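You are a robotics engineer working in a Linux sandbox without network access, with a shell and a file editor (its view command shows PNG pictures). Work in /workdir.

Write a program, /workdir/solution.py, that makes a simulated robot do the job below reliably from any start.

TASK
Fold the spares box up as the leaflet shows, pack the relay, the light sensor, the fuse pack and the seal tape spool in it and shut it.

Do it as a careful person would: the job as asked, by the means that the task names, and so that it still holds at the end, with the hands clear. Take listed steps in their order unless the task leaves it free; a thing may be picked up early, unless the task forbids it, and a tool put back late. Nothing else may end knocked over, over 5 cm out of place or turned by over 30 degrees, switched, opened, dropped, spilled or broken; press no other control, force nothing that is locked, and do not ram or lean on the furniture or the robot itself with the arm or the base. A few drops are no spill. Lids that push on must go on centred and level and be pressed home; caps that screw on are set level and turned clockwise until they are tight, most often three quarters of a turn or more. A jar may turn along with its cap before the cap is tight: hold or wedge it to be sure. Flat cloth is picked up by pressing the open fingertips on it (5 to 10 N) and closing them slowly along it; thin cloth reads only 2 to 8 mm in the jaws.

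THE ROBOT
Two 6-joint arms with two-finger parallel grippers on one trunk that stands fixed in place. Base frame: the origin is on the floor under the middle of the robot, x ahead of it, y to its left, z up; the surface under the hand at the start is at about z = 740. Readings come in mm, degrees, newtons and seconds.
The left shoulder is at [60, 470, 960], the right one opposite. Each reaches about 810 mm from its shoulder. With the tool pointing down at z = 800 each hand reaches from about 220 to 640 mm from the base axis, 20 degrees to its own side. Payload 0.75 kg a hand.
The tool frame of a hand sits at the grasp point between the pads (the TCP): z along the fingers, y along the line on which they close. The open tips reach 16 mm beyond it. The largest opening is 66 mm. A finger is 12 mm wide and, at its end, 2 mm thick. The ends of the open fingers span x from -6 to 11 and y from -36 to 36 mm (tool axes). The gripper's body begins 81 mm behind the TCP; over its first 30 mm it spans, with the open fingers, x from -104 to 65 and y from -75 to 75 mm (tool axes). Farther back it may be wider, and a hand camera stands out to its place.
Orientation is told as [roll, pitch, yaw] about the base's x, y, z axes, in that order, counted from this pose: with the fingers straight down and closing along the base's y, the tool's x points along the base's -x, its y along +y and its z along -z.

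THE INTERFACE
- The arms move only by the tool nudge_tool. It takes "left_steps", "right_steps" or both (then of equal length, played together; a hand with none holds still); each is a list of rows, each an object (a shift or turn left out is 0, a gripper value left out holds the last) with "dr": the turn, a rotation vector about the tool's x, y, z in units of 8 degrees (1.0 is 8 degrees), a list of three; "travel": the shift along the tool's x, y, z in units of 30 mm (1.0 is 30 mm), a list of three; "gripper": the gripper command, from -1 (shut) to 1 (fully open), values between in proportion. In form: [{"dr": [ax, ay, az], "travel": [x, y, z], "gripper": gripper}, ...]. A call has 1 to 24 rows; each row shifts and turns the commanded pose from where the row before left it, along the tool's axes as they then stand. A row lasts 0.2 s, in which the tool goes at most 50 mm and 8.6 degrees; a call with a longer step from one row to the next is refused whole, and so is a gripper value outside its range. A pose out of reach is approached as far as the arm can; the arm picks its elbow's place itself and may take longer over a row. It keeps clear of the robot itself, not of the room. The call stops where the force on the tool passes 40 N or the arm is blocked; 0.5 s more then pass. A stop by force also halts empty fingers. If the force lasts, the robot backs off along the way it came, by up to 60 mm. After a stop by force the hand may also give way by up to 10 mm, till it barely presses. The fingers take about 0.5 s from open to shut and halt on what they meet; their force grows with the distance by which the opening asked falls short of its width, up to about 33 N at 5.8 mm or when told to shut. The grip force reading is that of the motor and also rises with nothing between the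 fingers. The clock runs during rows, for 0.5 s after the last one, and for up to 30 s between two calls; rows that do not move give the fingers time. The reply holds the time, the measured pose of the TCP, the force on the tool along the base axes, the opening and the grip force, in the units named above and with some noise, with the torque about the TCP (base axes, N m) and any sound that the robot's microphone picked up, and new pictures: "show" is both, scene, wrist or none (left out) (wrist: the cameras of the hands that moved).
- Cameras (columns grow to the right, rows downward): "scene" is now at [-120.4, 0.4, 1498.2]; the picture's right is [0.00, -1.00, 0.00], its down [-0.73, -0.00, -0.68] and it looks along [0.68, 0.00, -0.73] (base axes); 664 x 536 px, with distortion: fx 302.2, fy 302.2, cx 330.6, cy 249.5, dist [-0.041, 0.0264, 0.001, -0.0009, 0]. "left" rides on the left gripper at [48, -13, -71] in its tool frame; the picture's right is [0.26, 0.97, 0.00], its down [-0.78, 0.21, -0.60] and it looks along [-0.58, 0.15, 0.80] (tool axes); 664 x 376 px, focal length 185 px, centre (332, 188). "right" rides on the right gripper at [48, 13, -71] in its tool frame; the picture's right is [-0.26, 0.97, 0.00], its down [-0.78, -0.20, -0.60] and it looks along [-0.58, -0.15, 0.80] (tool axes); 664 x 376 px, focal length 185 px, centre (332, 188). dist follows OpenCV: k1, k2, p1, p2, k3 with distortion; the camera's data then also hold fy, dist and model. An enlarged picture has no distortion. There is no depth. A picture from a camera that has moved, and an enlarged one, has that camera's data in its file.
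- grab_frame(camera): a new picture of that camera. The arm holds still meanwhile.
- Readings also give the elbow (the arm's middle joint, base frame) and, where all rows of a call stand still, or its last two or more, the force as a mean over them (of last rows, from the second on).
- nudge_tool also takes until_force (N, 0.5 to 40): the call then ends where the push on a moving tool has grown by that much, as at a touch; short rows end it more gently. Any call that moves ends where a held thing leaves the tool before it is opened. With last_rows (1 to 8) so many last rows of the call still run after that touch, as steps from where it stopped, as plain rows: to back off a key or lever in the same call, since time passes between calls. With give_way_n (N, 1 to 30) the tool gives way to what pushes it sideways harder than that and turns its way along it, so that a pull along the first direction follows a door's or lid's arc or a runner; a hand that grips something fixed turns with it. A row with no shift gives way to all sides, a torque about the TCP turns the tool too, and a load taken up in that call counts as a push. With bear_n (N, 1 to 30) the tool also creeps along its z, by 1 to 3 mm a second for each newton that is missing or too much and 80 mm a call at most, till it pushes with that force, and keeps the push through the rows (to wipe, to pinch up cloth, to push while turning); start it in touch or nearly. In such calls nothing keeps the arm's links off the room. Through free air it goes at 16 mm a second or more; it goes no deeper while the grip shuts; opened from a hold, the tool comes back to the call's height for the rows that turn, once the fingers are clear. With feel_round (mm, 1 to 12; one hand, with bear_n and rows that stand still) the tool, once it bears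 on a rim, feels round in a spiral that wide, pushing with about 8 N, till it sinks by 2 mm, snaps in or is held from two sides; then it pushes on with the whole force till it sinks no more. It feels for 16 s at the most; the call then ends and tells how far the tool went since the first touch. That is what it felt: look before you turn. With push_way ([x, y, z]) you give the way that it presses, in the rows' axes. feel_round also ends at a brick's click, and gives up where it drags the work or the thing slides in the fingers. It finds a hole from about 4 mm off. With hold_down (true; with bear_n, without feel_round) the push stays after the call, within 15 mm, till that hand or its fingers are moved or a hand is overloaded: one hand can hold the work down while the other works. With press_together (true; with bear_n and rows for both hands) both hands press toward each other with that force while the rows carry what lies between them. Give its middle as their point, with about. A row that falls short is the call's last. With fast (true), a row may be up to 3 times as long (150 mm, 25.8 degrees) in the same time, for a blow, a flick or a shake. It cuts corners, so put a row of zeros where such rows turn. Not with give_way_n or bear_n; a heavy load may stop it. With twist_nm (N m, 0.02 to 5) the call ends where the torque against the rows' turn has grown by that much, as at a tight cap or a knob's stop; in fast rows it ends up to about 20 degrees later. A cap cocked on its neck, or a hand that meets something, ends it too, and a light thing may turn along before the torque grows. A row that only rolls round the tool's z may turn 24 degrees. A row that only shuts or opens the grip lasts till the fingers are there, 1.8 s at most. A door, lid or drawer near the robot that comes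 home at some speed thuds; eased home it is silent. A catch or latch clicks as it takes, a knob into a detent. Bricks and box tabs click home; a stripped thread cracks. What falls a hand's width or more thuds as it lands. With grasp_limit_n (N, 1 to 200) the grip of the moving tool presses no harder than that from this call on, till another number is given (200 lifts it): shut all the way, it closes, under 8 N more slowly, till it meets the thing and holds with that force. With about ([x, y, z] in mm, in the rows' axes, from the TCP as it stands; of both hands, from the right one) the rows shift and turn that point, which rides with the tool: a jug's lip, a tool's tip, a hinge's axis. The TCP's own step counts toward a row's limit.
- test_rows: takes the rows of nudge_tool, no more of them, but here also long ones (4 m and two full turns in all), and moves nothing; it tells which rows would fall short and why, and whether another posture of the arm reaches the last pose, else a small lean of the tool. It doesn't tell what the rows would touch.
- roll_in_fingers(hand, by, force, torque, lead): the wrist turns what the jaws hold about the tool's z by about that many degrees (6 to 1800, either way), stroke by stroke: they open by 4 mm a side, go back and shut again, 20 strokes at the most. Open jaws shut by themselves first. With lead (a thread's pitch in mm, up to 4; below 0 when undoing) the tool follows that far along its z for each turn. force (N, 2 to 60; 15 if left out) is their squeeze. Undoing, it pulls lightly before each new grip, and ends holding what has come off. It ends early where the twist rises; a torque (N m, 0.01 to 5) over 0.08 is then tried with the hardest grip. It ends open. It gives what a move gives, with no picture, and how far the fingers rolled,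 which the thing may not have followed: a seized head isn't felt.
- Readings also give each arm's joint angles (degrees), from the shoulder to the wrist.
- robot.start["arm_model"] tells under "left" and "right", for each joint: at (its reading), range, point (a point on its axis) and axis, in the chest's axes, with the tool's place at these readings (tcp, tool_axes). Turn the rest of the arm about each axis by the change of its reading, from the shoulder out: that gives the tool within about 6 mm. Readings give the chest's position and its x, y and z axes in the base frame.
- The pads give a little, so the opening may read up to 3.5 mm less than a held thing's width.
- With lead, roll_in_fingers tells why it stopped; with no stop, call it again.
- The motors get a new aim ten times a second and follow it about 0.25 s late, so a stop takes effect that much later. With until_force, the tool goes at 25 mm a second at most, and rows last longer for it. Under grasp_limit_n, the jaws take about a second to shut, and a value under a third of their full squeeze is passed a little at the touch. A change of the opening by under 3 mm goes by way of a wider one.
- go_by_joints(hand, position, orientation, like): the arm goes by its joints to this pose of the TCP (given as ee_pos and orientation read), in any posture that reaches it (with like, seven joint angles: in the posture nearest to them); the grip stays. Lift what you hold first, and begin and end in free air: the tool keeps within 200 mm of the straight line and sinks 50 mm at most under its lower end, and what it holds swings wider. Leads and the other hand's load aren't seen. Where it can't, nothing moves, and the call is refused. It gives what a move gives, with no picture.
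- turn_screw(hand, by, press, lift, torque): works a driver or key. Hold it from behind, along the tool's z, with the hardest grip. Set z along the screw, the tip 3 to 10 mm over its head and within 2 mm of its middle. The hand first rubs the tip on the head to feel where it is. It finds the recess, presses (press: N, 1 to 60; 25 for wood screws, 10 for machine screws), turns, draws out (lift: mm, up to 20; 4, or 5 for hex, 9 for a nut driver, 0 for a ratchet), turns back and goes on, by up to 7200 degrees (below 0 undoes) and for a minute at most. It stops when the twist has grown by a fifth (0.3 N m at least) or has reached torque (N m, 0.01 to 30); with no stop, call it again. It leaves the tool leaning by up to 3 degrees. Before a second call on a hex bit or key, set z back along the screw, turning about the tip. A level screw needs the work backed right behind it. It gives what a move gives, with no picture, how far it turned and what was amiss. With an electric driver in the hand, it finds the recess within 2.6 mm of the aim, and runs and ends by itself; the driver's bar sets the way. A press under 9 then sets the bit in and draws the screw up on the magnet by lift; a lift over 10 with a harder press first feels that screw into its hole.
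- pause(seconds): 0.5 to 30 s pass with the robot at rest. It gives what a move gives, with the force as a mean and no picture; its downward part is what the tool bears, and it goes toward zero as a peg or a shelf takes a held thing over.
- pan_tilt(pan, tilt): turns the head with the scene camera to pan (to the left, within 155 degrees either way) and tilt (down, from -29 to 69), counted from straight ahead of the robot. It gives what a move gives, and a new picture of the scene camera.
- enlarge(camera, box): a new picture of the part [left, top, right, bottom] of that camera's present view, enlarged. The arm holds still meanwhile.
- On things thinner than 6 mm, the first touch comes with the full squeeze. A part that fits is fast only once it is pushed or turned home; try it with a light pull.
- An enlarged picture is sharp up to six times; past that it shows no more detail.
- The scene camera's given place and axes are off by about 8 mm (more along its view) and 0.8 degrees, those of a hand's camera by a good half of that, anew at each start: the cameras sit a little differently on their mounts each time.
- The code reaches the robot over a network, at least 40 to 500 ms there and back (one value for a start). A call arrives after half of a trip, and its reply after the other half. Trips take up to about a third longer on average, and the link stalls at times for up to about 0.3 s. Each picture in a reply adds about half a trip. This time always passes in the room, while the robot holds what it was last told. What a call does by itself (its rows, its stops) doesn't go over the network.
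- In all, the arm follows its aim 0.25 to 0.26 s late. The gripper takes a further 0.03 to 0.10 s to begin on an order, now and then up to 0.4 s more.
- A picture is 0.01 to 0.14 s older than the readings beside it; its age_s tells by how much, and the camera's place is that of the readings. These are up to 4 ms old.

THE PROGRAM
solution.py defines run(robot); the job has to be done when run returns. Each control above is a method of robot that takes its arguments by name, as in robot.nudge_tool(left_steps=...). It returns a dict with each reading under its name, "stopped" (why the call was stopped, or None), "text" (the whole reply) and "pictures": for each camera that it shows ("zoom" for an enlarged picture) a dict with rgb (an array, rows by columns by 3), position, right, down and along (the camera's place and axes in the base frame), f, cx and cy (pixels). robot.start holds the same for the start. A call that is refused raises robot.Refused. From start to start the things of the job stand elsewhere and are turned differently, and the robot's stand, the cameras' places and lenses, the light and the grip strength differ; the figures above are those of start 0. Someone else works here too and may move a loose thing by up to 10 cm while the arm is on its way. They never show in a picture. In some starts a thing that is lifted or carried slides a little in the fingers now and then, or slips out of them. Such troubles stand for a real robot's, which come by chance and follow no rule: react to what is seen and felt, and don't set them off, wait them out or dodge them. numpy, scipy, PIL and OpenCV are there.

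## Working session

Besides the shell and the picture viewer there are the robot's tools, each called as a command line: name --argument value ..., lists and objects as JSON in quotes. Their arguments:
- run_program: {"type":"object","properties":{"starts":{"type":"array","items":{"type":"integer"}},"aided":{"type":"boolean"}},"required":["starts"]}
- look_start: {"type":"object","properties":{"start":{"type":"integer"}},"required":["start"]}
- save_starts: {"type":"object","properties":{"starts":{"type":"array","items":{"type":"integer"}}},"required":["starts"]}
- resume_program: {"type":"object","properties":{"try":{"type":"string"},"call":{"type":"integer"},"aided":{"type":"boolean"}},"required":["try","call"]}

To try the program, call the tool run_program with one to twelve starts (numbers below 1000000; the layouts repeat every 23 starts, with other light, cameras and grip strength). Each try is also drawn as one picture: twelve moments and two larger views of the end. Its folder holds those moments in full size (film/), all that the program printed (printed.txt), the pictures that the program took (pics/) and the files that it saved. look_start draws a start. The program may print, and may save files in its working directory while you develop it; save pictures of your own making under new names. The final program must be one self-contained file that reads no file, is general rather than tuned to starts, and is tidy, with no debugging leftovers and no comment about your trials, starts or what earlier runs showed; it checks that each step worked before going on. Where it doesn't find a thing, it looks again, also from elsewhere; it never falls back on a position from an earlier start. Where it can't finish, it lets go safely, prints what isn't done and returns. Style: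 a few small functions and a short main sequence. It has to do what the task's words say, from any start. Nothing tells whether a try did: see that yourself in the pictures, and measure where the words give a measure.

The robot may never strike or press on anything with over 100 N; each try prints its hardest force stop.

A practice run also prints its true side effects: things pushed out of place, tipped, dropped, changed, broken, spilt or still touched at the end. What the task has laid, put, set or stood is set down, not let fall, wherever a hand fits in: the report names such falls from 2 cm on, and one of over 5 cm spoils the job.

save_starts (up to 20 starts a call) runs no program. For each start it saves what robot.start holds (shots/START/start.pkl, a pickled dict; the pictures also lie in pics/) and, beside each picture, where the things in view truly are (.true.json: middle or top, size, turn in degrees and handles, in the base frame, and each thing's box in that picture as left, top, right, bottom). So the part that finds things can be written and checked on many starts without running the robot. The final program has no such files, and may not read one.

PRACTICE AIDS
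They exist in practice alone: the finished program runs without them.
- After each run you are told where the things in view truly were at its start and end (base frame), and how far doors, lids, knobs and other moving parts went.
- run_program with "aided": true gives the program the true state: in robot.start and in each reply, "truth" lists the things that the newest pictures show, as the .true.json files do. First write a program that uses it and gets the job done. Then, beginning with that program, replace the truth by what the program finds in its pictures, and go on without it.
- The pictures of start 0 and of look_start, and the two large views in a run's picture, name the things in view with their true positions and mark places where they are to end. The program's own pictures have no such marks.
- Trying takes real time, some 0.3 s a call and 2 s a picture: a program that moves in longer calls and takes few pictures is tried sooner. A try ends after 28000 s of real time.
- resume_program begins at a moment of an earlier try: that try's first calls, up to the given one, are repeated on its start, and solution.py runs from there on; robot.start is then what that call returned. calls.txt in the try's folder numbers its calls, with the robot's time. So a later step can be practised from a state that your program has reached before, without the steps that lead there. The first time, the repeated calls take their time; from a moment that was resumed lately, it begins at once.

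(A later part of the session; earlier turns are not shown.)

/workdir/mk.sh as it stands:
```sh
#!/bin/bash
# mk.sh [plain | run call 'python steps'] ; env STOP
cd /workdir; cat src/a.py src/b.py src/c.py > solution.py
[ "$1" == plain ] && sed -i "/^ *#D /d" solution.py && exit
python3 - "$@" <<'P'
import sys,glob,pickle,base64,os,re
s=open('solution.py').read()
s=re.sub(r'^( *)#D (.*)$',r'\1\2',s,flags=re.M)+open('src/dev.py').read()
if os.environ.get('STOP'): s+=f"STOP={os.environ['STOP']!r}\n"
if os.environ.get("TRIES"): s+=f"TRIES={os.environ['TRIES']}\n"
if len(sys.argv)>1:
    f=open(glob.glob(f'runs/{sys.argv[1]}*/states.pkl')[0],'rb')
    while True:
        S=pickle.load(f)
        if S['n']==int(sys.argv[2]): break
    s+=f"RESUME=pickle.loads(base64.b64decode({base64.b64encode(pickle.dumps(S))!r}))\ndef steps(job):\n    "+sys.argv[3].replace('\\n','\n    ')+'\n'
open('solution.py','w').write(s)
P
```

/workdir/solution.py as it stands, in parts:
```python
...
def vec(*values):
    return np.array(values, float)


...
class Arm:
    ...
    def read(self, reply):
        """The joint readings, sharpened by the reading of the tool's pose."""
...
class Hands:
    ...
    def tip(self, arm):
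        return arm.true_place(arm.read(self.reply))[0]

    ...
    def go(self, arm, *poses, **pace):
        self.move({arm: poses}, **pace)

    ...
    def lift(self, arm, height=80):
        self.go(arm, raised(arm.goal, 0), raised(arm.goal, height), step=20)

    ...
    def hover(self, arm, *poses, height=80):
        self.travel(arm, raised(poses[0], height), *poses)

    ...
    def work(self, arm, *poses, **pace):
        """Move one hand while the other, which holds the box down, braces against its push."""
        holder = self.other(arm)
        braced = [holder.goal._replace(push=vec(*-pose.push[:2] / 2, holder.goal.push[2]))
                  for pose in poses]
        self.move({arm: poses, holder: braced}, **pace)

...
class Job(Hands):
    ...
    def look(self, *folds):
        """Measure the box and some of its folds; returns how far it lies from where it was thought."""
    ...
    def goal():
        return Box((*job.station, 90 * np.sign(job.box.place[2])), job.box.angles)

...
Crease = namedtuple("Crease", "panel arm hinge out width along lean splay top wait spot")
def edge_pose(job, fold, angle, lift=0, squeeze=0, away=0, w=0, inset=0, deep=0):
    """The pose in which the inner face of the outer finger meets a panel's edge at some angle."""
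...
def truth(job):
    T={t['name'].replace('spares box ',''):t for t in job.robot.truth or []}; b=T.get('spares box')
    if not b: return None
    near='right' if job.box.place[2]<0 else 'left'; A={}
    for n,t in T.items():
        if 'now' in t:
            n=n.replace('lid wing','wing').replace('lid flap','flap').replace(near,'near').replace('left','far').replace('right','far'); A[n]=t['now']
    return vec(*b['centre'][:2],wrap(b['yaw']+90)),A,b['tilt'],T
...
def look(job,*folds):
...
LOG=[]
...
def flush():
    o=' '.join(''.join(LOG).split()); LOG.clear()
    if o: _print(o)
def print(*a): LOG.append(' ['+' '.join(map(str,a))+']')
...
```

View /workdir/pics/m.png

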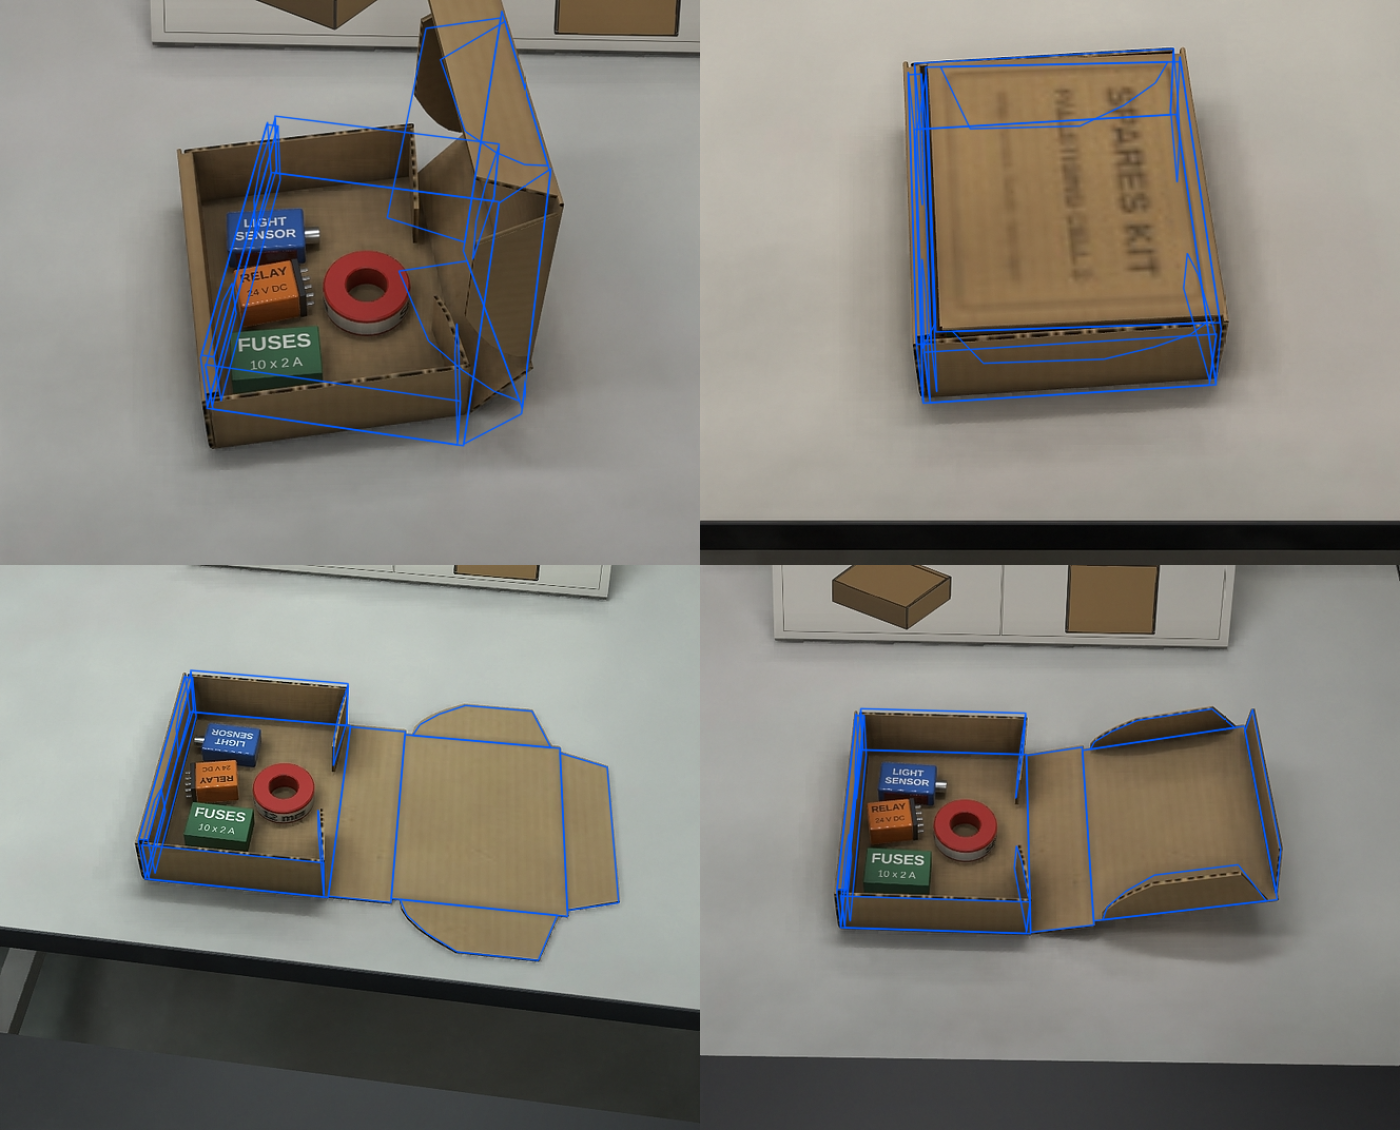

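```bash
cd /workdir; sed -n 486,514p runs/064_start0/calls.txt | tr '\n' ';'; ls runs/064_start0/film runs/064_start13/film | tr '\n' ' '; ls runs/064_start0/pics | tail -3
```

```text
486 973.8 s go_by_joints;487 974.1 s enlarge;488 977.1 s nudge_tool;489 978.9 s nudge_tool;490 980.2 s nudge_tool;491 983.3 s go_by_joints;492 985.2 s nudge_tool;493 989.6 s nudge_tool;494 994.3 s nudge_tool;495 998.2 s nudge_tool;496 1000.0 s nudge_tool;497 1002.1 s nudge_tool;498 1006.5 s go_by_joints;499 1008.4 s nudge_tool;500 1010.3 s nudge_tool;501 1011.9 s nudge_tool;502 1015.0 s nudge_tool;503 1016.6 s nudge_tool;504 1019.7 s nudge_tool;505 1022.0 s nudge_tool;506 1023.7 s nudge_tool;507 1025.1 s nudge_tool;508 1028.2 s go_by_joints;509 1030.7 s go_by_joints;510 1036.5 s pause;511 1036.8 s enlarge;512 1040.0 s enlarge;513 1045.1 s go_by_joints;514 1047.1 s nudge_tool;runs/064_start0/film: 00_0s.png 01_39s.png 02_78s.png 03_132s.png 04_192s.png 05_271s.png 06_379s.png 07_525s.png 08_725s.png 09_850s.png 10_994s.png 11_1135s.png  runs/064_start13/film: 00_0s.png 01_33s.png 02_68s.png 03_113s.png 04_170s.png 05_243s.png 06_340s.png 07_469s.png 08_649s.png 09_768s.png 10_903s.png 11_1023s.png 614_zoom.png
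620_zoom.json
620_zoom.png
```

```bash
cd /workdir; python3 - <<'E'
import pickle
f=open('runs/064_start17/states.pkl','rb')
try:
    while 1: s=pickle.load(f); print(s['n'],s['what'],s['box'][0].round(1),end='; ')
except EOFError: pass
E
cat > dev/pry1.py <<'E'
def pry(job, fold, squeeze=11, tag='', fine=True, lift=5):
    arm, edge = fold.arm, partial(edge_pose, job, fold)
    job.go(arm, edge(0, away=6, w=10), step=20)
    job.go(arm, edge(0, away=5, w=2), edge(0, -1, away=5), step=3)
    w = job.tip(arm)[2] - arm.goal.tip[2]
    flush(); LOG.append(f'{tag} w{w:.1f}')
    def n(t):
        p=job.box.axes.T@(job.tip(arm)-job.box.origin); T=truth(job); f=job.box.axes.T@job.reply[arm.name+'_contact_force']
        LOG.append(f' |{t} u{p[0]-p0[0]:.1f} w{p[2]-p0[2]:.1f} F{f[0]:.0f},{f[2]:.0f} a{T[1].get(fold.panel,-9):.1f} x{T[0][0]:.0f}')
    p0=job.box.axes.T@(job.tip(arm)-job.box.origin)
    job.work(arm, edge(0, away=4, w=w), edge(0, 0, 3, w=w), edge(0, 0, squeeze, w=w), step=2, rest=1); n('sq')
    if fine:
        for a in (2,4,7,10,14,20):
            job.work(arm, edge(a, lift*a/20, squeeze, w=w), step=3); n(a)
    else:
        job.work(arm, *[edge(a, lift*a/20, squeeze, w=w) for a in (4,8,14,20)], step=3); n('up')
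    job.work(arm, edge(20, 2.5, 2,w=w), edge(20, away=8,w=w), step=5); n('off')
def near_wing(job,**k):
    f=Crease("near wing", job.back, vec(82, 205, 0), U, 40, -V, 38, 12, 160, 8, (0, 150, 42))
    return f._replace(**k)
def trial(job,f,**k):
    job.look(); job.hover(f.arm, edge_pose(job,f,0,away=5), edge_pose(job,f,160),height=30); pry(job,f,**k); job.lift(f.arm,30)
E
TRIES=1 ./mk.sh 064_start17 364 'slide(job); f=near_wing(job); hold(job, job.front, *f.spot)\ntrial(job,f,tag="base")\ntrial(job,f,tag="base fast",fine=False)\ntrial(job,f._replace(splay=22),tag="splay22")'; cat dev/pry1.py >> solution.py
```

```text
58 folding the far side [453.8  21.2 -68.8]; 91 folding the near side [452.9  12.2 -68.6]; 91 sliding the box [452.9  12.2 -68.6]; 157 turning in the near front ear [467.4  16.2 -90. ]; 157 sliding the box [467.4  16.2 -90. ]; 189 turning in the far front ear [408.2  17.8 -89.5]; 212 turning in the near back ear [409.2  20.4 -89.4]; 235 turning in the far back ear [409.8  19.4 -89.4]; 256 raising the front wall [410.9  17.9 -89.4]; 275 locking the front wall [409.5  13.  -90. ]; 306 packing the relay [412.9  16.2 -89.8]; 320 packing the light sensor [413.1  17.3 -89.8]; 334 packing the fuse pack [414.9  17.5 -90.2]; 349 packing the seal tape spool [407.8  20.8 -88.6]; 364 folding the near wing [408.   20.9 -88.7]; 364 sliding the box [408.   20.9 -88.7]; 527 sliding the box [436.6 153.2 -85.6]; 
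```

resume_program --try "064_start17" --call 364 --aided true

```text
start 17: the program ran to its end; ended at 809 s after 53 calls; force stops 0; side effects: kit box lid is still touched; picture: runs/065_start17/film.png
truly, at the start (base frame, mm): spares box middle [448.0, 21.0, 741.0], turned -159.0 degrees; relay middle [523.0, 423.0, 750.0], turned 92.0 degrees; spares box inside top [448.0, 19.0, 743.0], turned -159.0 degrees; light sensor middle [561.0, 229.0, 749.0], turned 103.0 degrees; fuse pack middle [667.0, -216.0, 749.0], turned 149.0 degrees; seal tape spool middle [640.0, -307.0, 748.0], turned 106.0 degrees; spares box inner wall middle [393.0, 161.0, 741.0], turned to 0.0 degrees (shut 90.0, open 0.0); spares box right front ear middle [309.0, 71.0, 741.0], turned to -0.0 degrees (shut 90.0, open 0.0); spares box wall top middle [403.0, 136.0, 741.0], turned to -0.0 degrees (shut 90.0, open 0.0); spares box front wall middle [413.0, 110.0, 741.0], turned to -0.0 degrees (shut 90.0, open 0.0); spares box right side middle [345.0, -19.0, 741.0], turned to 0.0 degrees (shut 90.0, open 0.0); spares box left front ear middle [515.0, 152.0, 741.0], turned to -0.0 degrees (shut 90.0, open 0.0); spares box left side middle [551.0, 61.0, 741.0], turned to 0.0 degrees (shut 90.0, open 0.0); spares box right back ear middle [380.0, -108.0, 741.0], turned to 0.0 degrees (shut 90.0, open 0.0); spares box back wall middle [483.0, -68.0, 741.0], turned to -0.0 degrees (shut 90.0, open 0.0); spares box left back ear middle [585.0, -27.0, 741.0], turned to 0.0 degrees (shut 90.0, open 0.0)
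truly, at the end (base frame, mm): spares box middle [442.0, 144.0, 742.0], turned -179.0 degrees; relay middle [441.0, 170.0, 753.0], turned 107.0 degrees; spares box inside top [442.0, 142.0, 743.0], turned -179.0 degrees; light sensor middle [487.0, 178.0, 752.0], turned 94.0 degrees; fuse pack middle [399.0, 163.0, 752.0], turned -88.0 degrees; seal tape spool middle [441.0, 119.0, 752.0], turned -161.0 degrees; spares box lid middle [446.0, -42.0, 741.0], turned to 0.1 degrees (shut 90.0, open 0.0); spares box back wall middle [444.0, 48.0, 741.0], turned to -0.1 degrees (shut 90.0, open 0.0); spares box right lid wing middle [346.0, -48.0, 742.0], turned to 0.5 degrees (shut 90.0, open 0.0); spares box right back ear middle [384.0, 78.0, 766.0], turned to 97.9 degrees (shut 90.0, open 0.0); spares box left lid wing middle [546.0, -43.0, 742.0], turned to 0.3 degrees (shut 90.0, open 0.0); spares box lid flap middle [448.0, -128.0, 741.0], turned to 0.0 degrees (shut 90.0, open 0.0); spares box left side middle [529.0, 146.0, 766.0], turned to 89.6 degrees (shut 90.0, open 0.0); spares box right side middle [355.0, 142.0, 766.0], turned to 89.3 degrees (shut 90.0, open 0.0); spares box inner wall middle [441.0, 208.0, 766.0], turned to 88.1 degrees (shut 90.0, open 0.0); spares box wall top middle [441.0, 212.0, 789.0], turned to 91.1 degrees (shut 90.0, open 0.0)
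truly, parts that move: spares box inner wall turns from 90 (shut) to 0 (open) degrees: 0 at the start, 0 to 109.8 on the way, 88.1 at the end; spares box right front ear turns from 90 (shut) to 0 (open) degrees: -0 at the start, -72.7 to 163.4 on the way, 89.6 at the end; spares box wall top turns from 90 (shut) to 0 (open) degrees: -0 at the start, -0 to 97.3 on the way, 91.1 at the end; spares box front wall turns from 90 (shut) to 0 (open) degrees: -0 at the start, -0 to 91.3 on the way, 89.4 at the end; spares box right side turns from 90 (shut) to 0 (open) degrees: 0 at the start, 0 to 159.7 on the way, 89.3 at the end; spares box left front ear turns from 90 (shut) to 0 (open) degrees: -0 at the start, -42.8 to 164.3 on the way, 89.6 at the end; spares box left side turns from 90 (shut) to 0 (open) degrees: 0 at the start, 0 to 150.2 on the way, 89.6 at the end; spares box right back ear turns from 90 (shut) to 0 (open) degrees: 0 at the start, -75 to 167.1 on the way, 97.9 at the end
364 sliding box: ERR[-3.6 0.1 0.3] moved6 moved7
base w2.2 |sq u-8.1 w0.2 F15,3 a0.1 x443 |2 u-8.2 w0.1 F13,-2 a0.2 x443 |4 u-8.4 w1.2 F12,-3 a1.7 x443 |7 u-8.3 w2.6 F11,-2 a3.6 x443 |10 u-8.7 w4.6 F13,-3 a6.6 x443 |14 u-51.1 w18.3 F-1,-1 a0.2 x443 |20 u-52.9 w24.6 F-1,-1 a0.2 x443 |off u-0.8 w14.4 F-1,-1 a0.2 x443
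base fast w2.1 |sq u-8.5 w-0.0 F16,3 a0.0 x443 |up u-55.3 w23.3 F-0,-2 a0.2 x443 |off u-1.8 w14.2 F-1,-1 a0.2 x443
splay22 w2.7 |sq u-6.0 w-0.5 F16,4 a0.1 x443 |2 u-6.6 w0.5 F10,-1 a1.9 x443 |4 u-6.9 w0.8 F11,-2 a2.3 x443 |7 u-6.7 w2.4 F12,-4 a4.8 x443 |10 u-6.9 w4.2 F13,-3 a7.2 x443 |14 u-43.1 w16.7 F-1,-2 a0.5 x442 |20 u-43.9 w22.8 F0,-1 a0.5 x442 |off u-0.6 w16.5 F-2,-1 a0.5 x442
417 calls 809 s
```

```bash
cd /workdir; sed -i 's/for a in (2,4,7,10,14,20):/for a in (5,10,13,16,20):/' dev/pry1.py; TRIES=1 ./mk.sh 064_start17 364 'slide(job); f=near_wing(job); hold(job, job.front, *f.spot,force=31)\ntrial(job,f._replace(splay=2),tag="splay2")\ntrial(job,f._replace(lean=15),tag="lean15")\ntrial(job,f,squeeze=18,tag="sq18")\njob.lift(job.front)'; cat dev/pry1.py >> solution.py
```

```text
(no output)
```

resume_program --try "064_start17" --call 364 --aided true

```text
start 17: the program ran to its end; ended at 814 s after 56 calls; force stops 0; side effects: none; picture: runs/066_start17/film.png
truly, at the start (base frame, mm): spares box middle [448.0, 21.0, 741.0], turned -159.0 degrees; relay middle [523.0, 423.0, 750.0], turned 92.0 degrees; spares box inside top [448.0, 19.0, 743.0], turned -159.0 degrees; light sensor middle [561.0, 229.0, 749.0], turned 103.0 degrees; fuse pack middle [667.0, -216.0, 749.0], turned 149.0 degrees; seal tape spool middle [640.0, -307.0, 748.0], turned 106.0 degrees; spares box inner wall middle [393.0, 161.0, 741.0], turned to 0.0 degrees (shut 90.0, open 0.0); spares box right front ear middle [309.0, 71.0, 741.0], turned to -0.0 degrees (shut 90.0, open 0.0); spares box wall top middle [403.0, 136.0, 741.0], turned to -0.0 degrees (shut 90.0, open 0.0); spares box front wall middle [413.0, 110.0, 741.0], turned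 to -0.0 degrees (shut 90.0, open 0.0); spares box right side middle [345.0, -19.0, 741.0], turned to 0.0 degrees (shut 90.0, open 0.0); spares box left front ear middle [515.0, 152.0, 741.0], turned to -0.0 degrees (shut 90.0, open 0.0); spares box left side middle [551.0, 61.0, 741.0], turned to 0.0 degrees (shut 90.0, open 0.0); spares box right back ear middle [380.0, -108.0, 741.0], turned to 0.0 degrees (shut 90.0, open 0.0); spares box back wall middle [483.0, -68.0, 741.0], turned to -0.0 degrees (shut 90.0, open 0.0); spares box left back ear middle [585.0, -27.0, 741.0], turned to 0.0 degrees (shut 90.0, open 0.0)
truly, at the end (base frame, mm): spares box middle [435.0, 143.0, 742.0], turned -175.0 degrees; relay middle [433.0, 177.0, 753.0], turned 107.0 degrees; spares box inside top [435.0, 142.0, 743.0], turned -175.0 degrees; light sensor middle [477.0, 180.0, 752.0], turned 98.0 degrees; fuse pack middle [391.0, 157.0, 752.0], turned -85.0 degrees; seal tape spool middle [435.0, 115.0, 752.0], turned -159.0 degrees; spares box right lid wing middle [352.0, -54.0, 743.0], turned to 5.4 degrees (shut 90.0, open 0.0); spares box lid middle [452.0, -42.0, 741.0], turned to 0.0 degrees (shut 90.0, open 0.0); spares box back wall middle [444.0, 48.0, 741.0], turned to -0.0 degrees (shut 90.0, open 0.0); spares box right back ear middle [381.0, 74.0, 766.0], turned to 97.9 degrees (shut 90.0, open 0.0); spares box left back ear middle [500.0, 83.0, 766.0], turned to 95.4 degrees (shut 90.0, open 0.0); spares box lid flap middle [459.0, -128.0, 742.0], turned to 0.1 degrees (shut 90.0, open 0.0); spares box left lid wing middle [552.0, -36.0, 742.0], turned to 0.4 degrees (shut 90.0, open 0.0); spares box right side middle [349.0, 136.0, 766.0], turned to 89.4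 degrees (shut 90.0, open 0.0); spares box left side middle [521.0, 151.0, 766.0], turned to 89.6 degrees (shut 90.0, open 0.0); spares box wall top middle [429.0, 212.0, 789.0], turned to 91.3 degrees (shut 90.0, open 0.0)
truly, parts that move: spares box inner wall turns from 90 (shut) to 0 (open) degrees: 0 at the start, 0 to 87.8 on the way, 87.8 at the end; spares box right front ear turns from 90 (shut) to 0 (open) degrees: -0 at the start, -0 to -0 on the way, -0 at the end; spares box wall top turns from 90 (shut) to 0 (open) degrees: -0 at the start, -0 to 93.2 on the way, 91.3 at the end; spares box front wall turns from 90 (shut) to 0 (open) degrees: -0 at the start, -0 to 89.5 on the way, 89.4 at the end; spares box right side turns from 90 (shut) to 0 (open) degrees: 0 at the start, 0 to 89.6 on the way, 89.4 at the end; spares box left front ear turns from 90 (shut) to 0 (open) degrees: -0 at the start, -0 to -0 on the way, -0 at the end; spares box left side turns from 90 (shut) to 0 (open) degrees: 0 at the start, 0 to 89.7 on the way, 89.6 at the end; spares box right back ear turns from 90 (shut) to 0 (open) degrees: 0 at the start, 0 to 98.2 on the way, 97.9 at the end
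364 sliding box: ERR[-3.6 0.1 0.3] moved6 moved8
splay2 w1.7 |sq u-5.0 w0.5 F14,2 a0.3 x442 |5 u-5.0 w1.3 F13,-3 a2.0 x442 |10 u-5.4 w4.6 F13,-3 a6.8 x442 |13 u-6.0 w7.4 F12,-4 a10.9 x442 |16 u-7.4 w9.4 F13,-3 a14.2 x442 |20 u-8.1 w11.7 F14,-3 a17.4 x441 |off u1.8 w13.5 F-2,-2 a2.6 x441 ERR[ 2. 0.4 -0.4]
lean15 w2.6 |sq u-8.0 w0.7 F14,2 a0.8 x441 |5 u-8.4 w3.0 F13,-1 a4.5 x441 |10 u-8.8 w7.2 F12,-2 a10.5 x441 |13 u-9.3 w8.2 F13,-2 a12.0 x441 |16 u-9.7 w11.1 F13,-2 a15.4 x441 |20 u-50.6 w23.5 F0,-2 a3.1 x441 |off u-1.6 w14.2 F-1,-2 a3.1 x441
sq18 w2.1 |sq u-12.1 w-0.5 F20,2 a2.1 x439 |5 u-14.1 w1.7 F19,-0 a5.3 x437 |10 u-14.9 w4.8 F17,-1 a9.8 x437 |13 u-15.5 w7.3 F18,-2 a13.3 x437 |16 u-17.4 w8.9 F17,-2 a16.2 x436 |20 u-18.5 w12.0 F17,-1 a20.5 x435 |off u1.3 w13.9 F-2,-1 a5.4 x435
420 calls 813 s
```

```bash
cd /workdir; cat > dev/pry2.py <<'E'
def pry(job, fold, squeeze=4, tag='', dw=0):
    arm, edge = fold.arm, partial(edge_pose, job, fold)
    job.go(arm, edge(0, away=6, w=10), step=20)
    job.go(arm, edge(0, away=5, w=2), edge(0, -1, away=5), step=3)
    w = job.tip(arm)[2] - arm.goal.tip[2]
    flush(); LOG.append(f'{tag} w{w:.1f}')
    def n(t):
        p=job.box.axes.T@(job.tip(arm)-job.box.origin); T=truth(job); f=job.box.axes.T@job.reply[arm.name+'_contact_force']
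        LOG.append(f' |{p[2]-p0[2]:.1f} F{f[0]:.0f},{f[2]:.0f} a{T[1].get(fold.panel,-9):.1f}'); return p[0]-p0[0]<-16 or T[1].get(fold.panel,0)>8
    p0=job.box.axes.T@(job.tip(arm)-job.box.origin)
    job.work(arm, edge(0, away=4, w=w), edge(0, 0, 3, w=w), edge(0, 0, squeeze, w=w), step=2, rest=1)
    for a in (4,6,8,10,12,14):
        job.work(arm, edge(a, 5*a/20, squeeze, w=w), step=3)
        if n(a): break
    job.work(arm, edge(a, 0, 2,w=w), edge(a, away=8,w=w), step=5)
def near_wing(job,**k):
    f=Crease("near wing", job.back, vec(82, 205, 0), U, 40, -V, 38, 12, 160, 8, (0, 150, 42))
    return f._replace(**k)
def trial(job,f,**k):
    job.hover(f.arm, edge_pose(job,f,0,away=5), edge_pose(job,f,30),height=20); pry(job,f,tag=f'{f.splay},{f.lean}',**k); job.lift(f.arm,20)
E
TRIES=1 ./mk.sh 064_start17 364 'slide(job); f=near_wing(job); hold(job, job.front, *f.spot,force=26)\nfor s,l in ((12,38),(2,38),(-4,38),(-10,38),(-4,25),(-4,50),(12,38)): trial(job,f._replace(splay=s,lean=l))\njob.lift(job.front)'; cat dev/pry2.py >> solution.py
```

```text
(no output)
```

resume_program --try "064_start17" --call 364 --aided true

```text
start 17: the program ran to its end; ended at 844 s after 77 calls; force stops 0; side effects: none; picture: runs/067_start17/film.png
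truly, at the start (base frame, mm): spares box middle [448.0, 21.0, 741.0], turned -159.0 degrees; relay middle [523.0, 423.0, 750.0], turned 92.0 degrees; spares box inside top [448.0, 19.0, 743.0], turned -159.0 degrees; light sensor middle [561.0, 229.0, 749.0], turned 103.0 degrees; fuse pack middle [667.0, -216.0, 749.0], turned 149.0 degrees; seal tape spool middle [640.0, -307.0, 748.0], turned 106.0 degrees; spares box inner wall middle [393.0, 161.0, 741.0], turned to 0.0 degrees (shut 90.0, open 0.0); spares box right front ear middle [309.0, 71.0, 741.0], turned to -0.0 degrees (shut 90.0, open 0.0); spares box wall top middle [403.0, 136.0, 741.0], turned to -0.0 degrees (shut 90.0, open 0.0); spares box front wall middle [413.0, 110.0, 741.0], turned to -0.0 degrees (shut 90.0, open 0.0); spares box right side middle [345.0, -19.0, 741.0], turned to 0.0 degrees (shut 90.0, open 0.0); spares box left front ear middle [515.0, 152.0, 741.0], turned to -0.0 degrees (shut 90.0, open 0.0); spares box left side middle [551.0, 61.0, 741.0], turned to 0.0 degrees (shut 90.0, open 0.0); spares box right back ear middle [380.0, -108.0, 741.0], turned to 0.0 degrees (shut 90.0, open 0.0); spares box back wall middle [483.0, -68.0, 741.0], turned to -0.0 degrees (shut 90.0, open 0.0); spares box left back ear middle [585.0, -27.0, 741.0], turned to 0.0 degrees (shut 90.0, open 0.0)
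truly, at the end (base frame, mm): spares box middle [443.0, 140.0, 742.0], turned 179.0 degrees; relay middle [445.0, 175.0, 753.0], turned 101.0 degrees; spares box inside top [443.0, 138.0, 743.0], turned 179.0 degrees; light sensor middle [489.0, 170.0, 752.0], turned 91.0 degrees; fuse pack middle [400.0, 160.0, 753.0], turned -91.0 degrees; seal tape spool middle [441.0, 116.0, 752.0], turned -164.0 degrees; spares box right lid wing middle [341.0, -48.0, 742.0], turned to 0.6 degrees (shut 90.0, open 0.0); spares box lid middle [441.0, -46.0, 741.0], turned to 0.0 degrees (shut 90.0, open 0.0); spares box back wall middle [442.0, 44.0, 742.0], turned to -0.0 degrees (shut 90.0, open 0.0); spares box left back ear middle [502.0, 74.0, 766.0], turned to 95.3 degrees (shut 90.0, open 0.0); spares box right back ear middle [382.0, 76.0, 766.0], turned to 97.9 degrees (shut 90.0, open 0.0); spares box lid flap middle [440.0, -132.0, 742.0], turned to 0.2 degrees (shut 90.0, open 0.0); spares box left lid wing middle [541.0, -50.0, 742.0], turned to 0.3 degrees (shut 90.0, open 0.0); spares box right side middle [356.0, 141.0, 766.0], turned to 89.3 degrees (shut 90.0, open 0.0); spares box left side middle [530.0, 139.0, 766.0], turned to 89.6 degrees (shut 90.0, open 0.0); spares box wall top middle [444.0, 208.0, 789.0], turned to 90.9 degrees (shut 90.0, open 0.0)
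truly, parts that move: spares box inner wall turns from 90 (shut) to 0 (open) degrees: 0 at the start, 0 to 88.2 on the way, 88.2 at the end; spares box right front ear turns from 90 (shut) to 0 (open) degrees: -0 at the start, -0 to -0 on the way, -0 at the end; spares box wall top turns from 90 (shut) to 0 (open) degrees: -0 at the start, -0 to 93.2 on the way, 90.9 at the end; spares box front wall turns from 90 (shut) to 0 (open) degrees: -0 at the start, -0 to 89.5 on the way, 89.4 at the end; spares box right side turns from 90 (shut) to 0 (open) degrees: 0 at the start, 0 to 89.5 on the way, 89.3 at the end; spares box left front ear turns from 90 (shut) to 0 (open) degrees: -0 at the start, -0 to -0 on the way, -0 at the end; spares box left side turns from 90 (shut) to 0 (open) degrees: 0 at the start, 0 to 89.7 on the way, 89.6 at the end; spares box right back ear turns from 90 (shut) to 0 (open) degrees: 0 at the start, 0 to 98.2 on the way, 97.9 at the end
364 sliding box: ERR[-3.6 0.1 0.3] moved6 moved10
12,38 w2.0 |2.5 F4,-3 a3.9 |2.9 F5,-3 a4.1 |4.0 F5,-3 a5.5 |11.5 F-0,-1 a0.6
2,38 w2.0 |2.8 F5,-2 a3.6 |6.2 F0,-2 a1.4 |10.0 F-0,-2 a1.4
-4,38 w8.5 |8.4 F-1,-3 a1.4
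-10,38 w15.1 |8.5 F-1,-3 a1.4
-4,25 w8.8 |6.5 F-1,-1 a1.4
-4,50 w8.3 |7.4 F0,-2 a1.3
12,38 w2.6 |0.3 F6,-3 a1.8 |2.0 F5,-4 a4.1 |4.0 F4,-3 a6.9 |11.4 F1,-1 a0.6
441 calls 844 s
```

```bash
cd /workdir; cat > dev/pry2.py <<'E'
def pry(job, fold, squeeze=4, tag='', slope=0):
    arm = fold.arm
    def edge(a,*x,**k): return edge_pose(job,fold._replace(splay=fold.splay-slope*a),a,*x,**k)
    job.go(arm, edge(0, away=6, w=10), step=20)
    job.go(arm, edge(0, away=5, w=2), edge(0, -1, away=5), step=3)
    w = job.tip(arm)[2] - arm.goal.tip[2]
    flush(); LOG.append(f'{tag} S{squeeze} w{w:.1f}')
    def n(t):
        p=job.box.axes.T@(job.tip(arm)-job.box.origin); T=truth(job); f=job.box.axes.T@job.reply[arm.name+'_contact_force']
        LOG.append(f' |{p[2]-p0[2]:.1f} F{f@fold.out:.0f},{f@fold.along:.0f},{f[2]:.0f} a{T[1].get(fold.panel,-9):.1f}'); return (p-arm.goal.tip@job.box.axes+job.box.origin@job.box.axes)@fold.out<-12
    p0=job.box.axes.T@(job.tip(arm)-job.box.origin)
    job.work(arm, edge(0, away=4, w=w), edge(0, 0, 3, w=w), edge(0, 0, squeeze, w=w), step=2, rest=1)
    for a in (6,10,14,18,22,26):
        job.work(arm, edge(a, min(5,5*a/14), squeeze, w=w), step=3)
        if n(a): break
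    job.work(arm, edge(a, 0, 2,w=w), edge(a, away=8,w=w), step=5)
def near_wing(job,**k):
    f=Crease("near wing", job.back, vec(82, 205, 0), U, 40, -V, 38, 12, 160, 8, (0, 150, 42))
    return f._replace(**k)
def trial(job,f,**k):
    job.hover(f.arm, edge_pose(job,f,0,away=5), edge_pose(job,f,30),height=50); pry(job,f,tag=f'{f.panel}{f.splay},{f.lean}',**k); job.lift(f.arm,50)
E
TRIES=1 ./mk.sh 064_start17 364 'slide(job); f=near_wing(job); hold(job, job.front, *f.spot,force=26)\ntrial(job,f._replace(splay=5),squeeze=8,slope=.5)\ntrial(job,f._replace(splay=5,panel="far wing",hinge=vec(-82,205,0),out=-U),squeeze=8,slope=0)\ntrial(job,Crease("flap", job.back, vec(35, 252.7, 0), V, 39, -U, 22, 5, 135, 2, (-25, 150, 45)),squeeze=8,slope=.5)\njob.lift(job.front)'; cat dev/pry2.py >> solution.py
```

```text
(no output)
```

resume_program --try "064_start17" --call 364 --aided true

```text
start 17: the program ran to its end; ended at 807 s after 51 calls; force stops 0; side effects: none; picture: runs/068_start17/film.png
truly, at the start (base frame, mm): spares box middle [448.0, 21.0, 741.0], turned -159.0 degrees; relay middle [523.0, 423.0, 750.0], turned 92.0 degrees; spares box inside top [448.0, 19.0, 743.0], turned -159.0 degrees; light sensor middle [561.0, 229.0, 749.0], turned 103.0 degrees; fuse pack middle [667.0, -216.0, 749.0], turned 149.0 degrees; seal tape spool middle [640.0, -307.0, 748.0], turned 106.0 degrees; spares box inner wall middle [393.0, 161.0, 741.0], turned to 0.0 degrees (shut 90.0, open 0.0); spares box right front ear middle [309.0, 71.0, 741.0], turned to -0.0 degrees (shut 90.0, open 0.0); spares box wall top middle [403.0, 136.0, 741.0], turned to -0.0 degrees (shut 90.0, open 0.0); spares box front wall middle [413.0, 110.0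, 741.0], turned to -0.0 degrees (shut 90.0, open 0.0); spares box right side middle [345.0, -19.0, 741.0], turned to 0.0 degrees (shut 90.0, open 0.0); spares box left front ear middle [515.0, 152.0, 741.0], turned to -0.0 degrees (shut 90.0, open 0.0); spares box left side middle [551.0, 61.0, 741.0], turned to 0.0 degrees (shut 90.0, open 0.0); spares box right back ear middle [380.0, -108.0, 741.0], turned to 0.0 degrees (shut 90.0, open 0.0); spares box back wall middle [483.0, -68.0, 741.0], turned to -0.0 degrees (shut 90.0, open 0.0); spares box left back ear middle [585.0, -27.0, 741.0], turned to 0.0 degrees (shut 90.0, open 0.0)
truly, at the end (base frame, mm): spares box middle [443.0, 140.0, 741.0], turned -180.0 degrees; relay middle [444.0, 167.0, 753.0], turned 100.0 degrees; spares box inside top [443.0, 138.0, 743.0], turned -180.0 degrees; light sensor middle [488.0, 170.0, 752.0], turned 93.0 degrees; fuse pack middle [400.0, 159.0, 752.0], turned -90.0 degrees; seal tape spool middle [441.0, 114.0, 751.0], turned -164.0 degrees; spares box lid flap middle [443.0, -132.0, 745.0], turned to 10.2 degrees (shut 90.0, open 0.0); spares box lid middle [443.0, -46.0, 741.0], turned to 0.0 degrees (shut 90.0, open 0.0); spares box back wall middle [443.0, 44.0, 741.0], turned to -0.0 degrees (shut 90.0, open 0.0); spares box left back ear middle [503.0, 74.0, 766.0], turned to 95.3 degrees (shut 90.0, open 0.0); spares box right lid wing middle [343.0, -50.0, 742.0], turned to 0.6 degrees (shut 90.0, open 0.0); spares box right back ear middle [383.0, 75.0, 766.0], turned to 97.9 degrees (shut 90.0, open 0.0); spares box left lid wing middle [543.0, -49.0, 744.0], turned to 8.7 degrees (shut 90.0, open 0.0); spares box left side middle [529.0, 140.0, 766.0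], turned to 89.6 degrees (shut 90.0, open 0.0); spares box right side middle [356.0, 140.0, 766.0], turned to 89.5 degrees (shut 90.0, open 0.0); spares box wall top middle [442.0, 208.0, 789.0], turned to 91.5 degrees (shut 90.0, open 0.0)
truly, parts that move: spares box inner wall turns from 90 (shut) to 0 (open) degrees: 0 at the start, 0 to 87.7 on the way, 87.7 at the end; spares box right front ear turns from 90 (shut) to 0 (open) degrees: -0 at the start, -0 to -0 on the way, -0 at the end; spares box wall top turns from 90 (shut) to 0 (open) degrees: -0 at the start, -0 to 93.2 on the way, 91.5 at the end; spares box front wall turns from 90 (shut) to 0 (open) degrees: -0 at the start, -0 to 89.5 on the way, 89.4 at the end; spares box right side turns from 90 (shut) to 0 (open) degrees: 0 at the start, 0 to 89.5 on the way, 89.5 at the end; spares box left front ear turns from 90 (shut) to 0 (open) degrees: -0 at the start, -0 to -0 on the way, -0 at the end; spares box left side turns from 90 (shut) to 0 (open) degrees: 0 at the start, 0 to 89.7 on the way, 89.6 at the end; spares box right back ear turns from 90 (shut) to 0 (open) degrees: 0 at the start, 0 to 98.2 on the way, 97.9 at the end
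364 sliding box: ERR[-3.6 0.1 0.3] moved6 moved9
near wing5,38 S8 w2.1 |2.6 F11,-1,-0 a5.9 |9.3 F1,-2,-0 a0.6
far wing5,38 S8 w1.5 |3.2 F12,1,-2 a4.4 |7.1 F15,1,-4 a10.2 |9.4 F13,1,-3 a14.0 |12.7 F15,2,-2 a18.7 |14.2 F12,-0,-3 a20.6 |18.8 F14,1,-1 a27.8
flap5,22 S8 w1.7 |2.8 F11,-3,-1 a6.2 |4.7 F12,-3,-0 a10.5 |7.4 F14,-3,0 a16.2 |9.4 F15,-3,1 a21.0 |11.5 F14,-3,1 a25.7 |12.8 F14,-3,3 a30.1
415 calls 806 s
```

```bash
cd /workdir; python3 - <<'E'
s=open('dev/pry2.py').read()
s=s.replace("slope=0):","slope=0, down=0):").replace("edge(0, away=4, w=w), edge(0, 0, 3, w=w), edge(0, 0, squeeze, w=w), step=2, rest=1)","edge(0, -down, away=4, w=w), edge(0, -down, 3, w=w), edge(0, -down, squeeze, w=w), step=2, rest=1); n(0)")
s=s.replace("(6,10,14,18,22,26)","(3,6,8,10,14,20)")
open('dev/pry2.py','w').write(s)
E
TRIES=1 ./mk.sh 064_start17 364 'slide(job); f=near_wing(job); hold(job, job.front, *f.spot,force=26)\ntrial(job,f,squeeze=11,down=7)\ntrial(job,f._replace(lean=52),squeeze=11)\ntrial(job,f._replace(hinge=vec(82,185,0)),squeeze=11)\njob.lift(job.front)'; cat dev/pry2.py >> solution.py
```

```text
(no output)
```

resume_program --try "064_start17" --call 364 --aided true

```text
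start 17: the program ran to its end; ended at 815 s after 55 calls; force stops 0; side effects: none; picture: runs/069_start17/film.png
truly, at the start (base frame, mm): spares box middle [448.0, 21.0, 741.0], turned -159.0 degrees; relay middle [523.0, 423.0, 750.0], turned 92.0 degrees; spares box inside top [448.0, 19.0, 743.0], turned -159.0 degrees; light sensor middle [561.0, 229.0, 749.0], turned 103.0 degrees; fuse pack middle [667.0, -216.0, 749.0], turned 149.0 degrees; seal tape spool middle [640.0, -307.0, 748.0], turned 106.0 degrees; spares box inner wall middle [393.0, 161.0, 741.0], turned to 0.0 degrees (shut 90.0, open 0.0); spares box right front ear middle [309.0, 71.0, 741.0], turned to -0.0 degrees (shut 90.0, open 0.0); spares box wall top middle [403.0, 136.0, 741.0], turned to -0.0 degrees (shut 90.0, open 0.0); spares box front wall middle [413.0, 110.0, 741.0], turned to -0.0 degrees (shut 90.0, open 0.0); spares box right side middle [345.0, -19.0, 741.0], turned to 0.0 degrees (shut 90.0, open 0.0); spares box left front ear middle [515.0, 152.0, 741.0], turned to -0.0 degrees (shut 90.0, open 0.0); spares box left side middle [551.0, 61.0, 741.0], turned to 0.0 degrees (shut 90.0, open 0.0); spares box right back ear middle [380.0, -108.0, 741.0], turned to 0.0 degrees (shut 90.0, open 0.0); spares box back wall middle [483.0, -68.0, 741.0], turned to -0.0 degrees (shut 90.0, open 0.0); spares box left back ear middle [585.0, -27.0, 741.0], turned to 0.0 degrees (shut 90.0, open 0.0)
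truly, at the end (base frame, mm): spares box middle [442.0, 141.0, 742.0], turned 180.0 degrees; relay middle [443.0, 177.0, 754.0], turned 102.0 degrees; spares box inside top [442.0, 140.0, 743.0], turned 180.0 degrees; light sensor middle [487.0, 172.0, 752.0], turned 92.0 degrees; fuse pack middle [399.0, 161.0, 753.0], turned -90.0 degrees; seal tape spool middle [440.0, 117.0, 752.0], turned -163.0 degrees; spares box right lid wing middle [344.0, -48.0, 751.0], turned to 30.4 degrees (shut 90.0, open 0.0); spares box lid middle [442.0, -45.0, 742.0], turned to 0.0 degrees (shut 90.0, open 0.0); spares box back wall middle [442.0, 46.0, 742.0], turned to -0.0 degrees (shut 90.0, open 0.0); spares box left back ear middle [501.0, 76.0, 766.0], turned to 95.4 degrees (shut 90.0, open 0.0); spares box right back ear middle [382.0, 77.0, 766.0], turned to 97.9 degrees (shut 90.0, open 0.0); spares box left lid wing middle [542.0, -48.0, 742.0], turned to 0.3 degrees (shut 90.0, open 0.0); spares box lid flap middle [442.0, -131.0, 742.0], turned to 0.0 degrees (shut 90.0, open 0.0); spares box right side middle [355.0, 141.0, 766.0], turned to 89.3 degrees (shut 90.0, open 0.0); spares box left side middle [528.0, 141.0, 766.0], turned to 89.6 degrees (shut 90.0, open 0.0); spares box wall top middle [442.0, 210.0, 789.0], turned to 91.0 degrees (shut 90.0, open 0.0)
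truly, parts that move: spares box inner wall turns from 90 (shut) to 0 (open) degrees: 0 at the start, 0 to 88.2 on the way, 88.2 at the end; spares box right front ear turns from 90 (shut) to 0 (open) degrees: -0 at the start, -0 to -0 on the way, -0 at the end; spares box wall top turns from 90 (shut) to 0 (open) degrees: -0 at the start, -0 to 93.2 on the way, 91 at the end; spares box front wall turns from 90 (shut) to 0 (open) degrees: -0 at the start, -0 to 89.5 on the way, 89.4 at the end; spares box right side turns from 90 (shut) to 0 (open) degrees: 0 at the start, 0 to 89.5 on the way, 89.3 at the end; spares box left front ear turns from 90 (shut) to 0 (open) degrees: -0 at the start, -0 to -0 on the way, -0 at the end; spares box left side turns from 90 (shut) to 0 (open) degrees: 0 at the start, 0 to 89.7 on the way, 89.6 at the end; spares box right back ear turns from 90 (shut) to 0 (open) degrees: 0 at the start, 0 to 98.2 on the way, 97.9 at the end
364 sliding box: ERR[-3.6 0.1 0.3] moved6 moved10
near wing12,38 S11 w2.2 |-0.5 F15,-2,10 a0.2 |-0.3 F13,-1,-3 a0.9 |1.9 F12,-2,-3 a4.0 |3.9 F13,-1,-4 a6.9 |6.3 F13,-0,-3 a10.0 |10.0 F13,-1,-2 a15.6 |14.1 F14,1,-2 a22.0
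near wing12,52 S11 w1.8 |0.3 F15,-3,4 a5.5 |1.4 F13,-2,-2 a6.9 |3.9 F12,0,-2 a10.4 |5.9 F12,0,-2 a13.4 |8.4 F13,-0,-2 a17.3 |13.1 F13,-1,-1 a24.4 |18.4 F11,0,-0 a32.4
near wing12,38 S11 w2.4 |0.8 F14,-2,4 a11.5 |2.4 F13,-3,1 a14.1 |6.3 F13,-2,0 a20.2 |10.3 F11,0,1 a26.7 |13.1 F10,2,-0 a31.7 |17.9 F11,0,3 a40.0
419 calls 815 s
```

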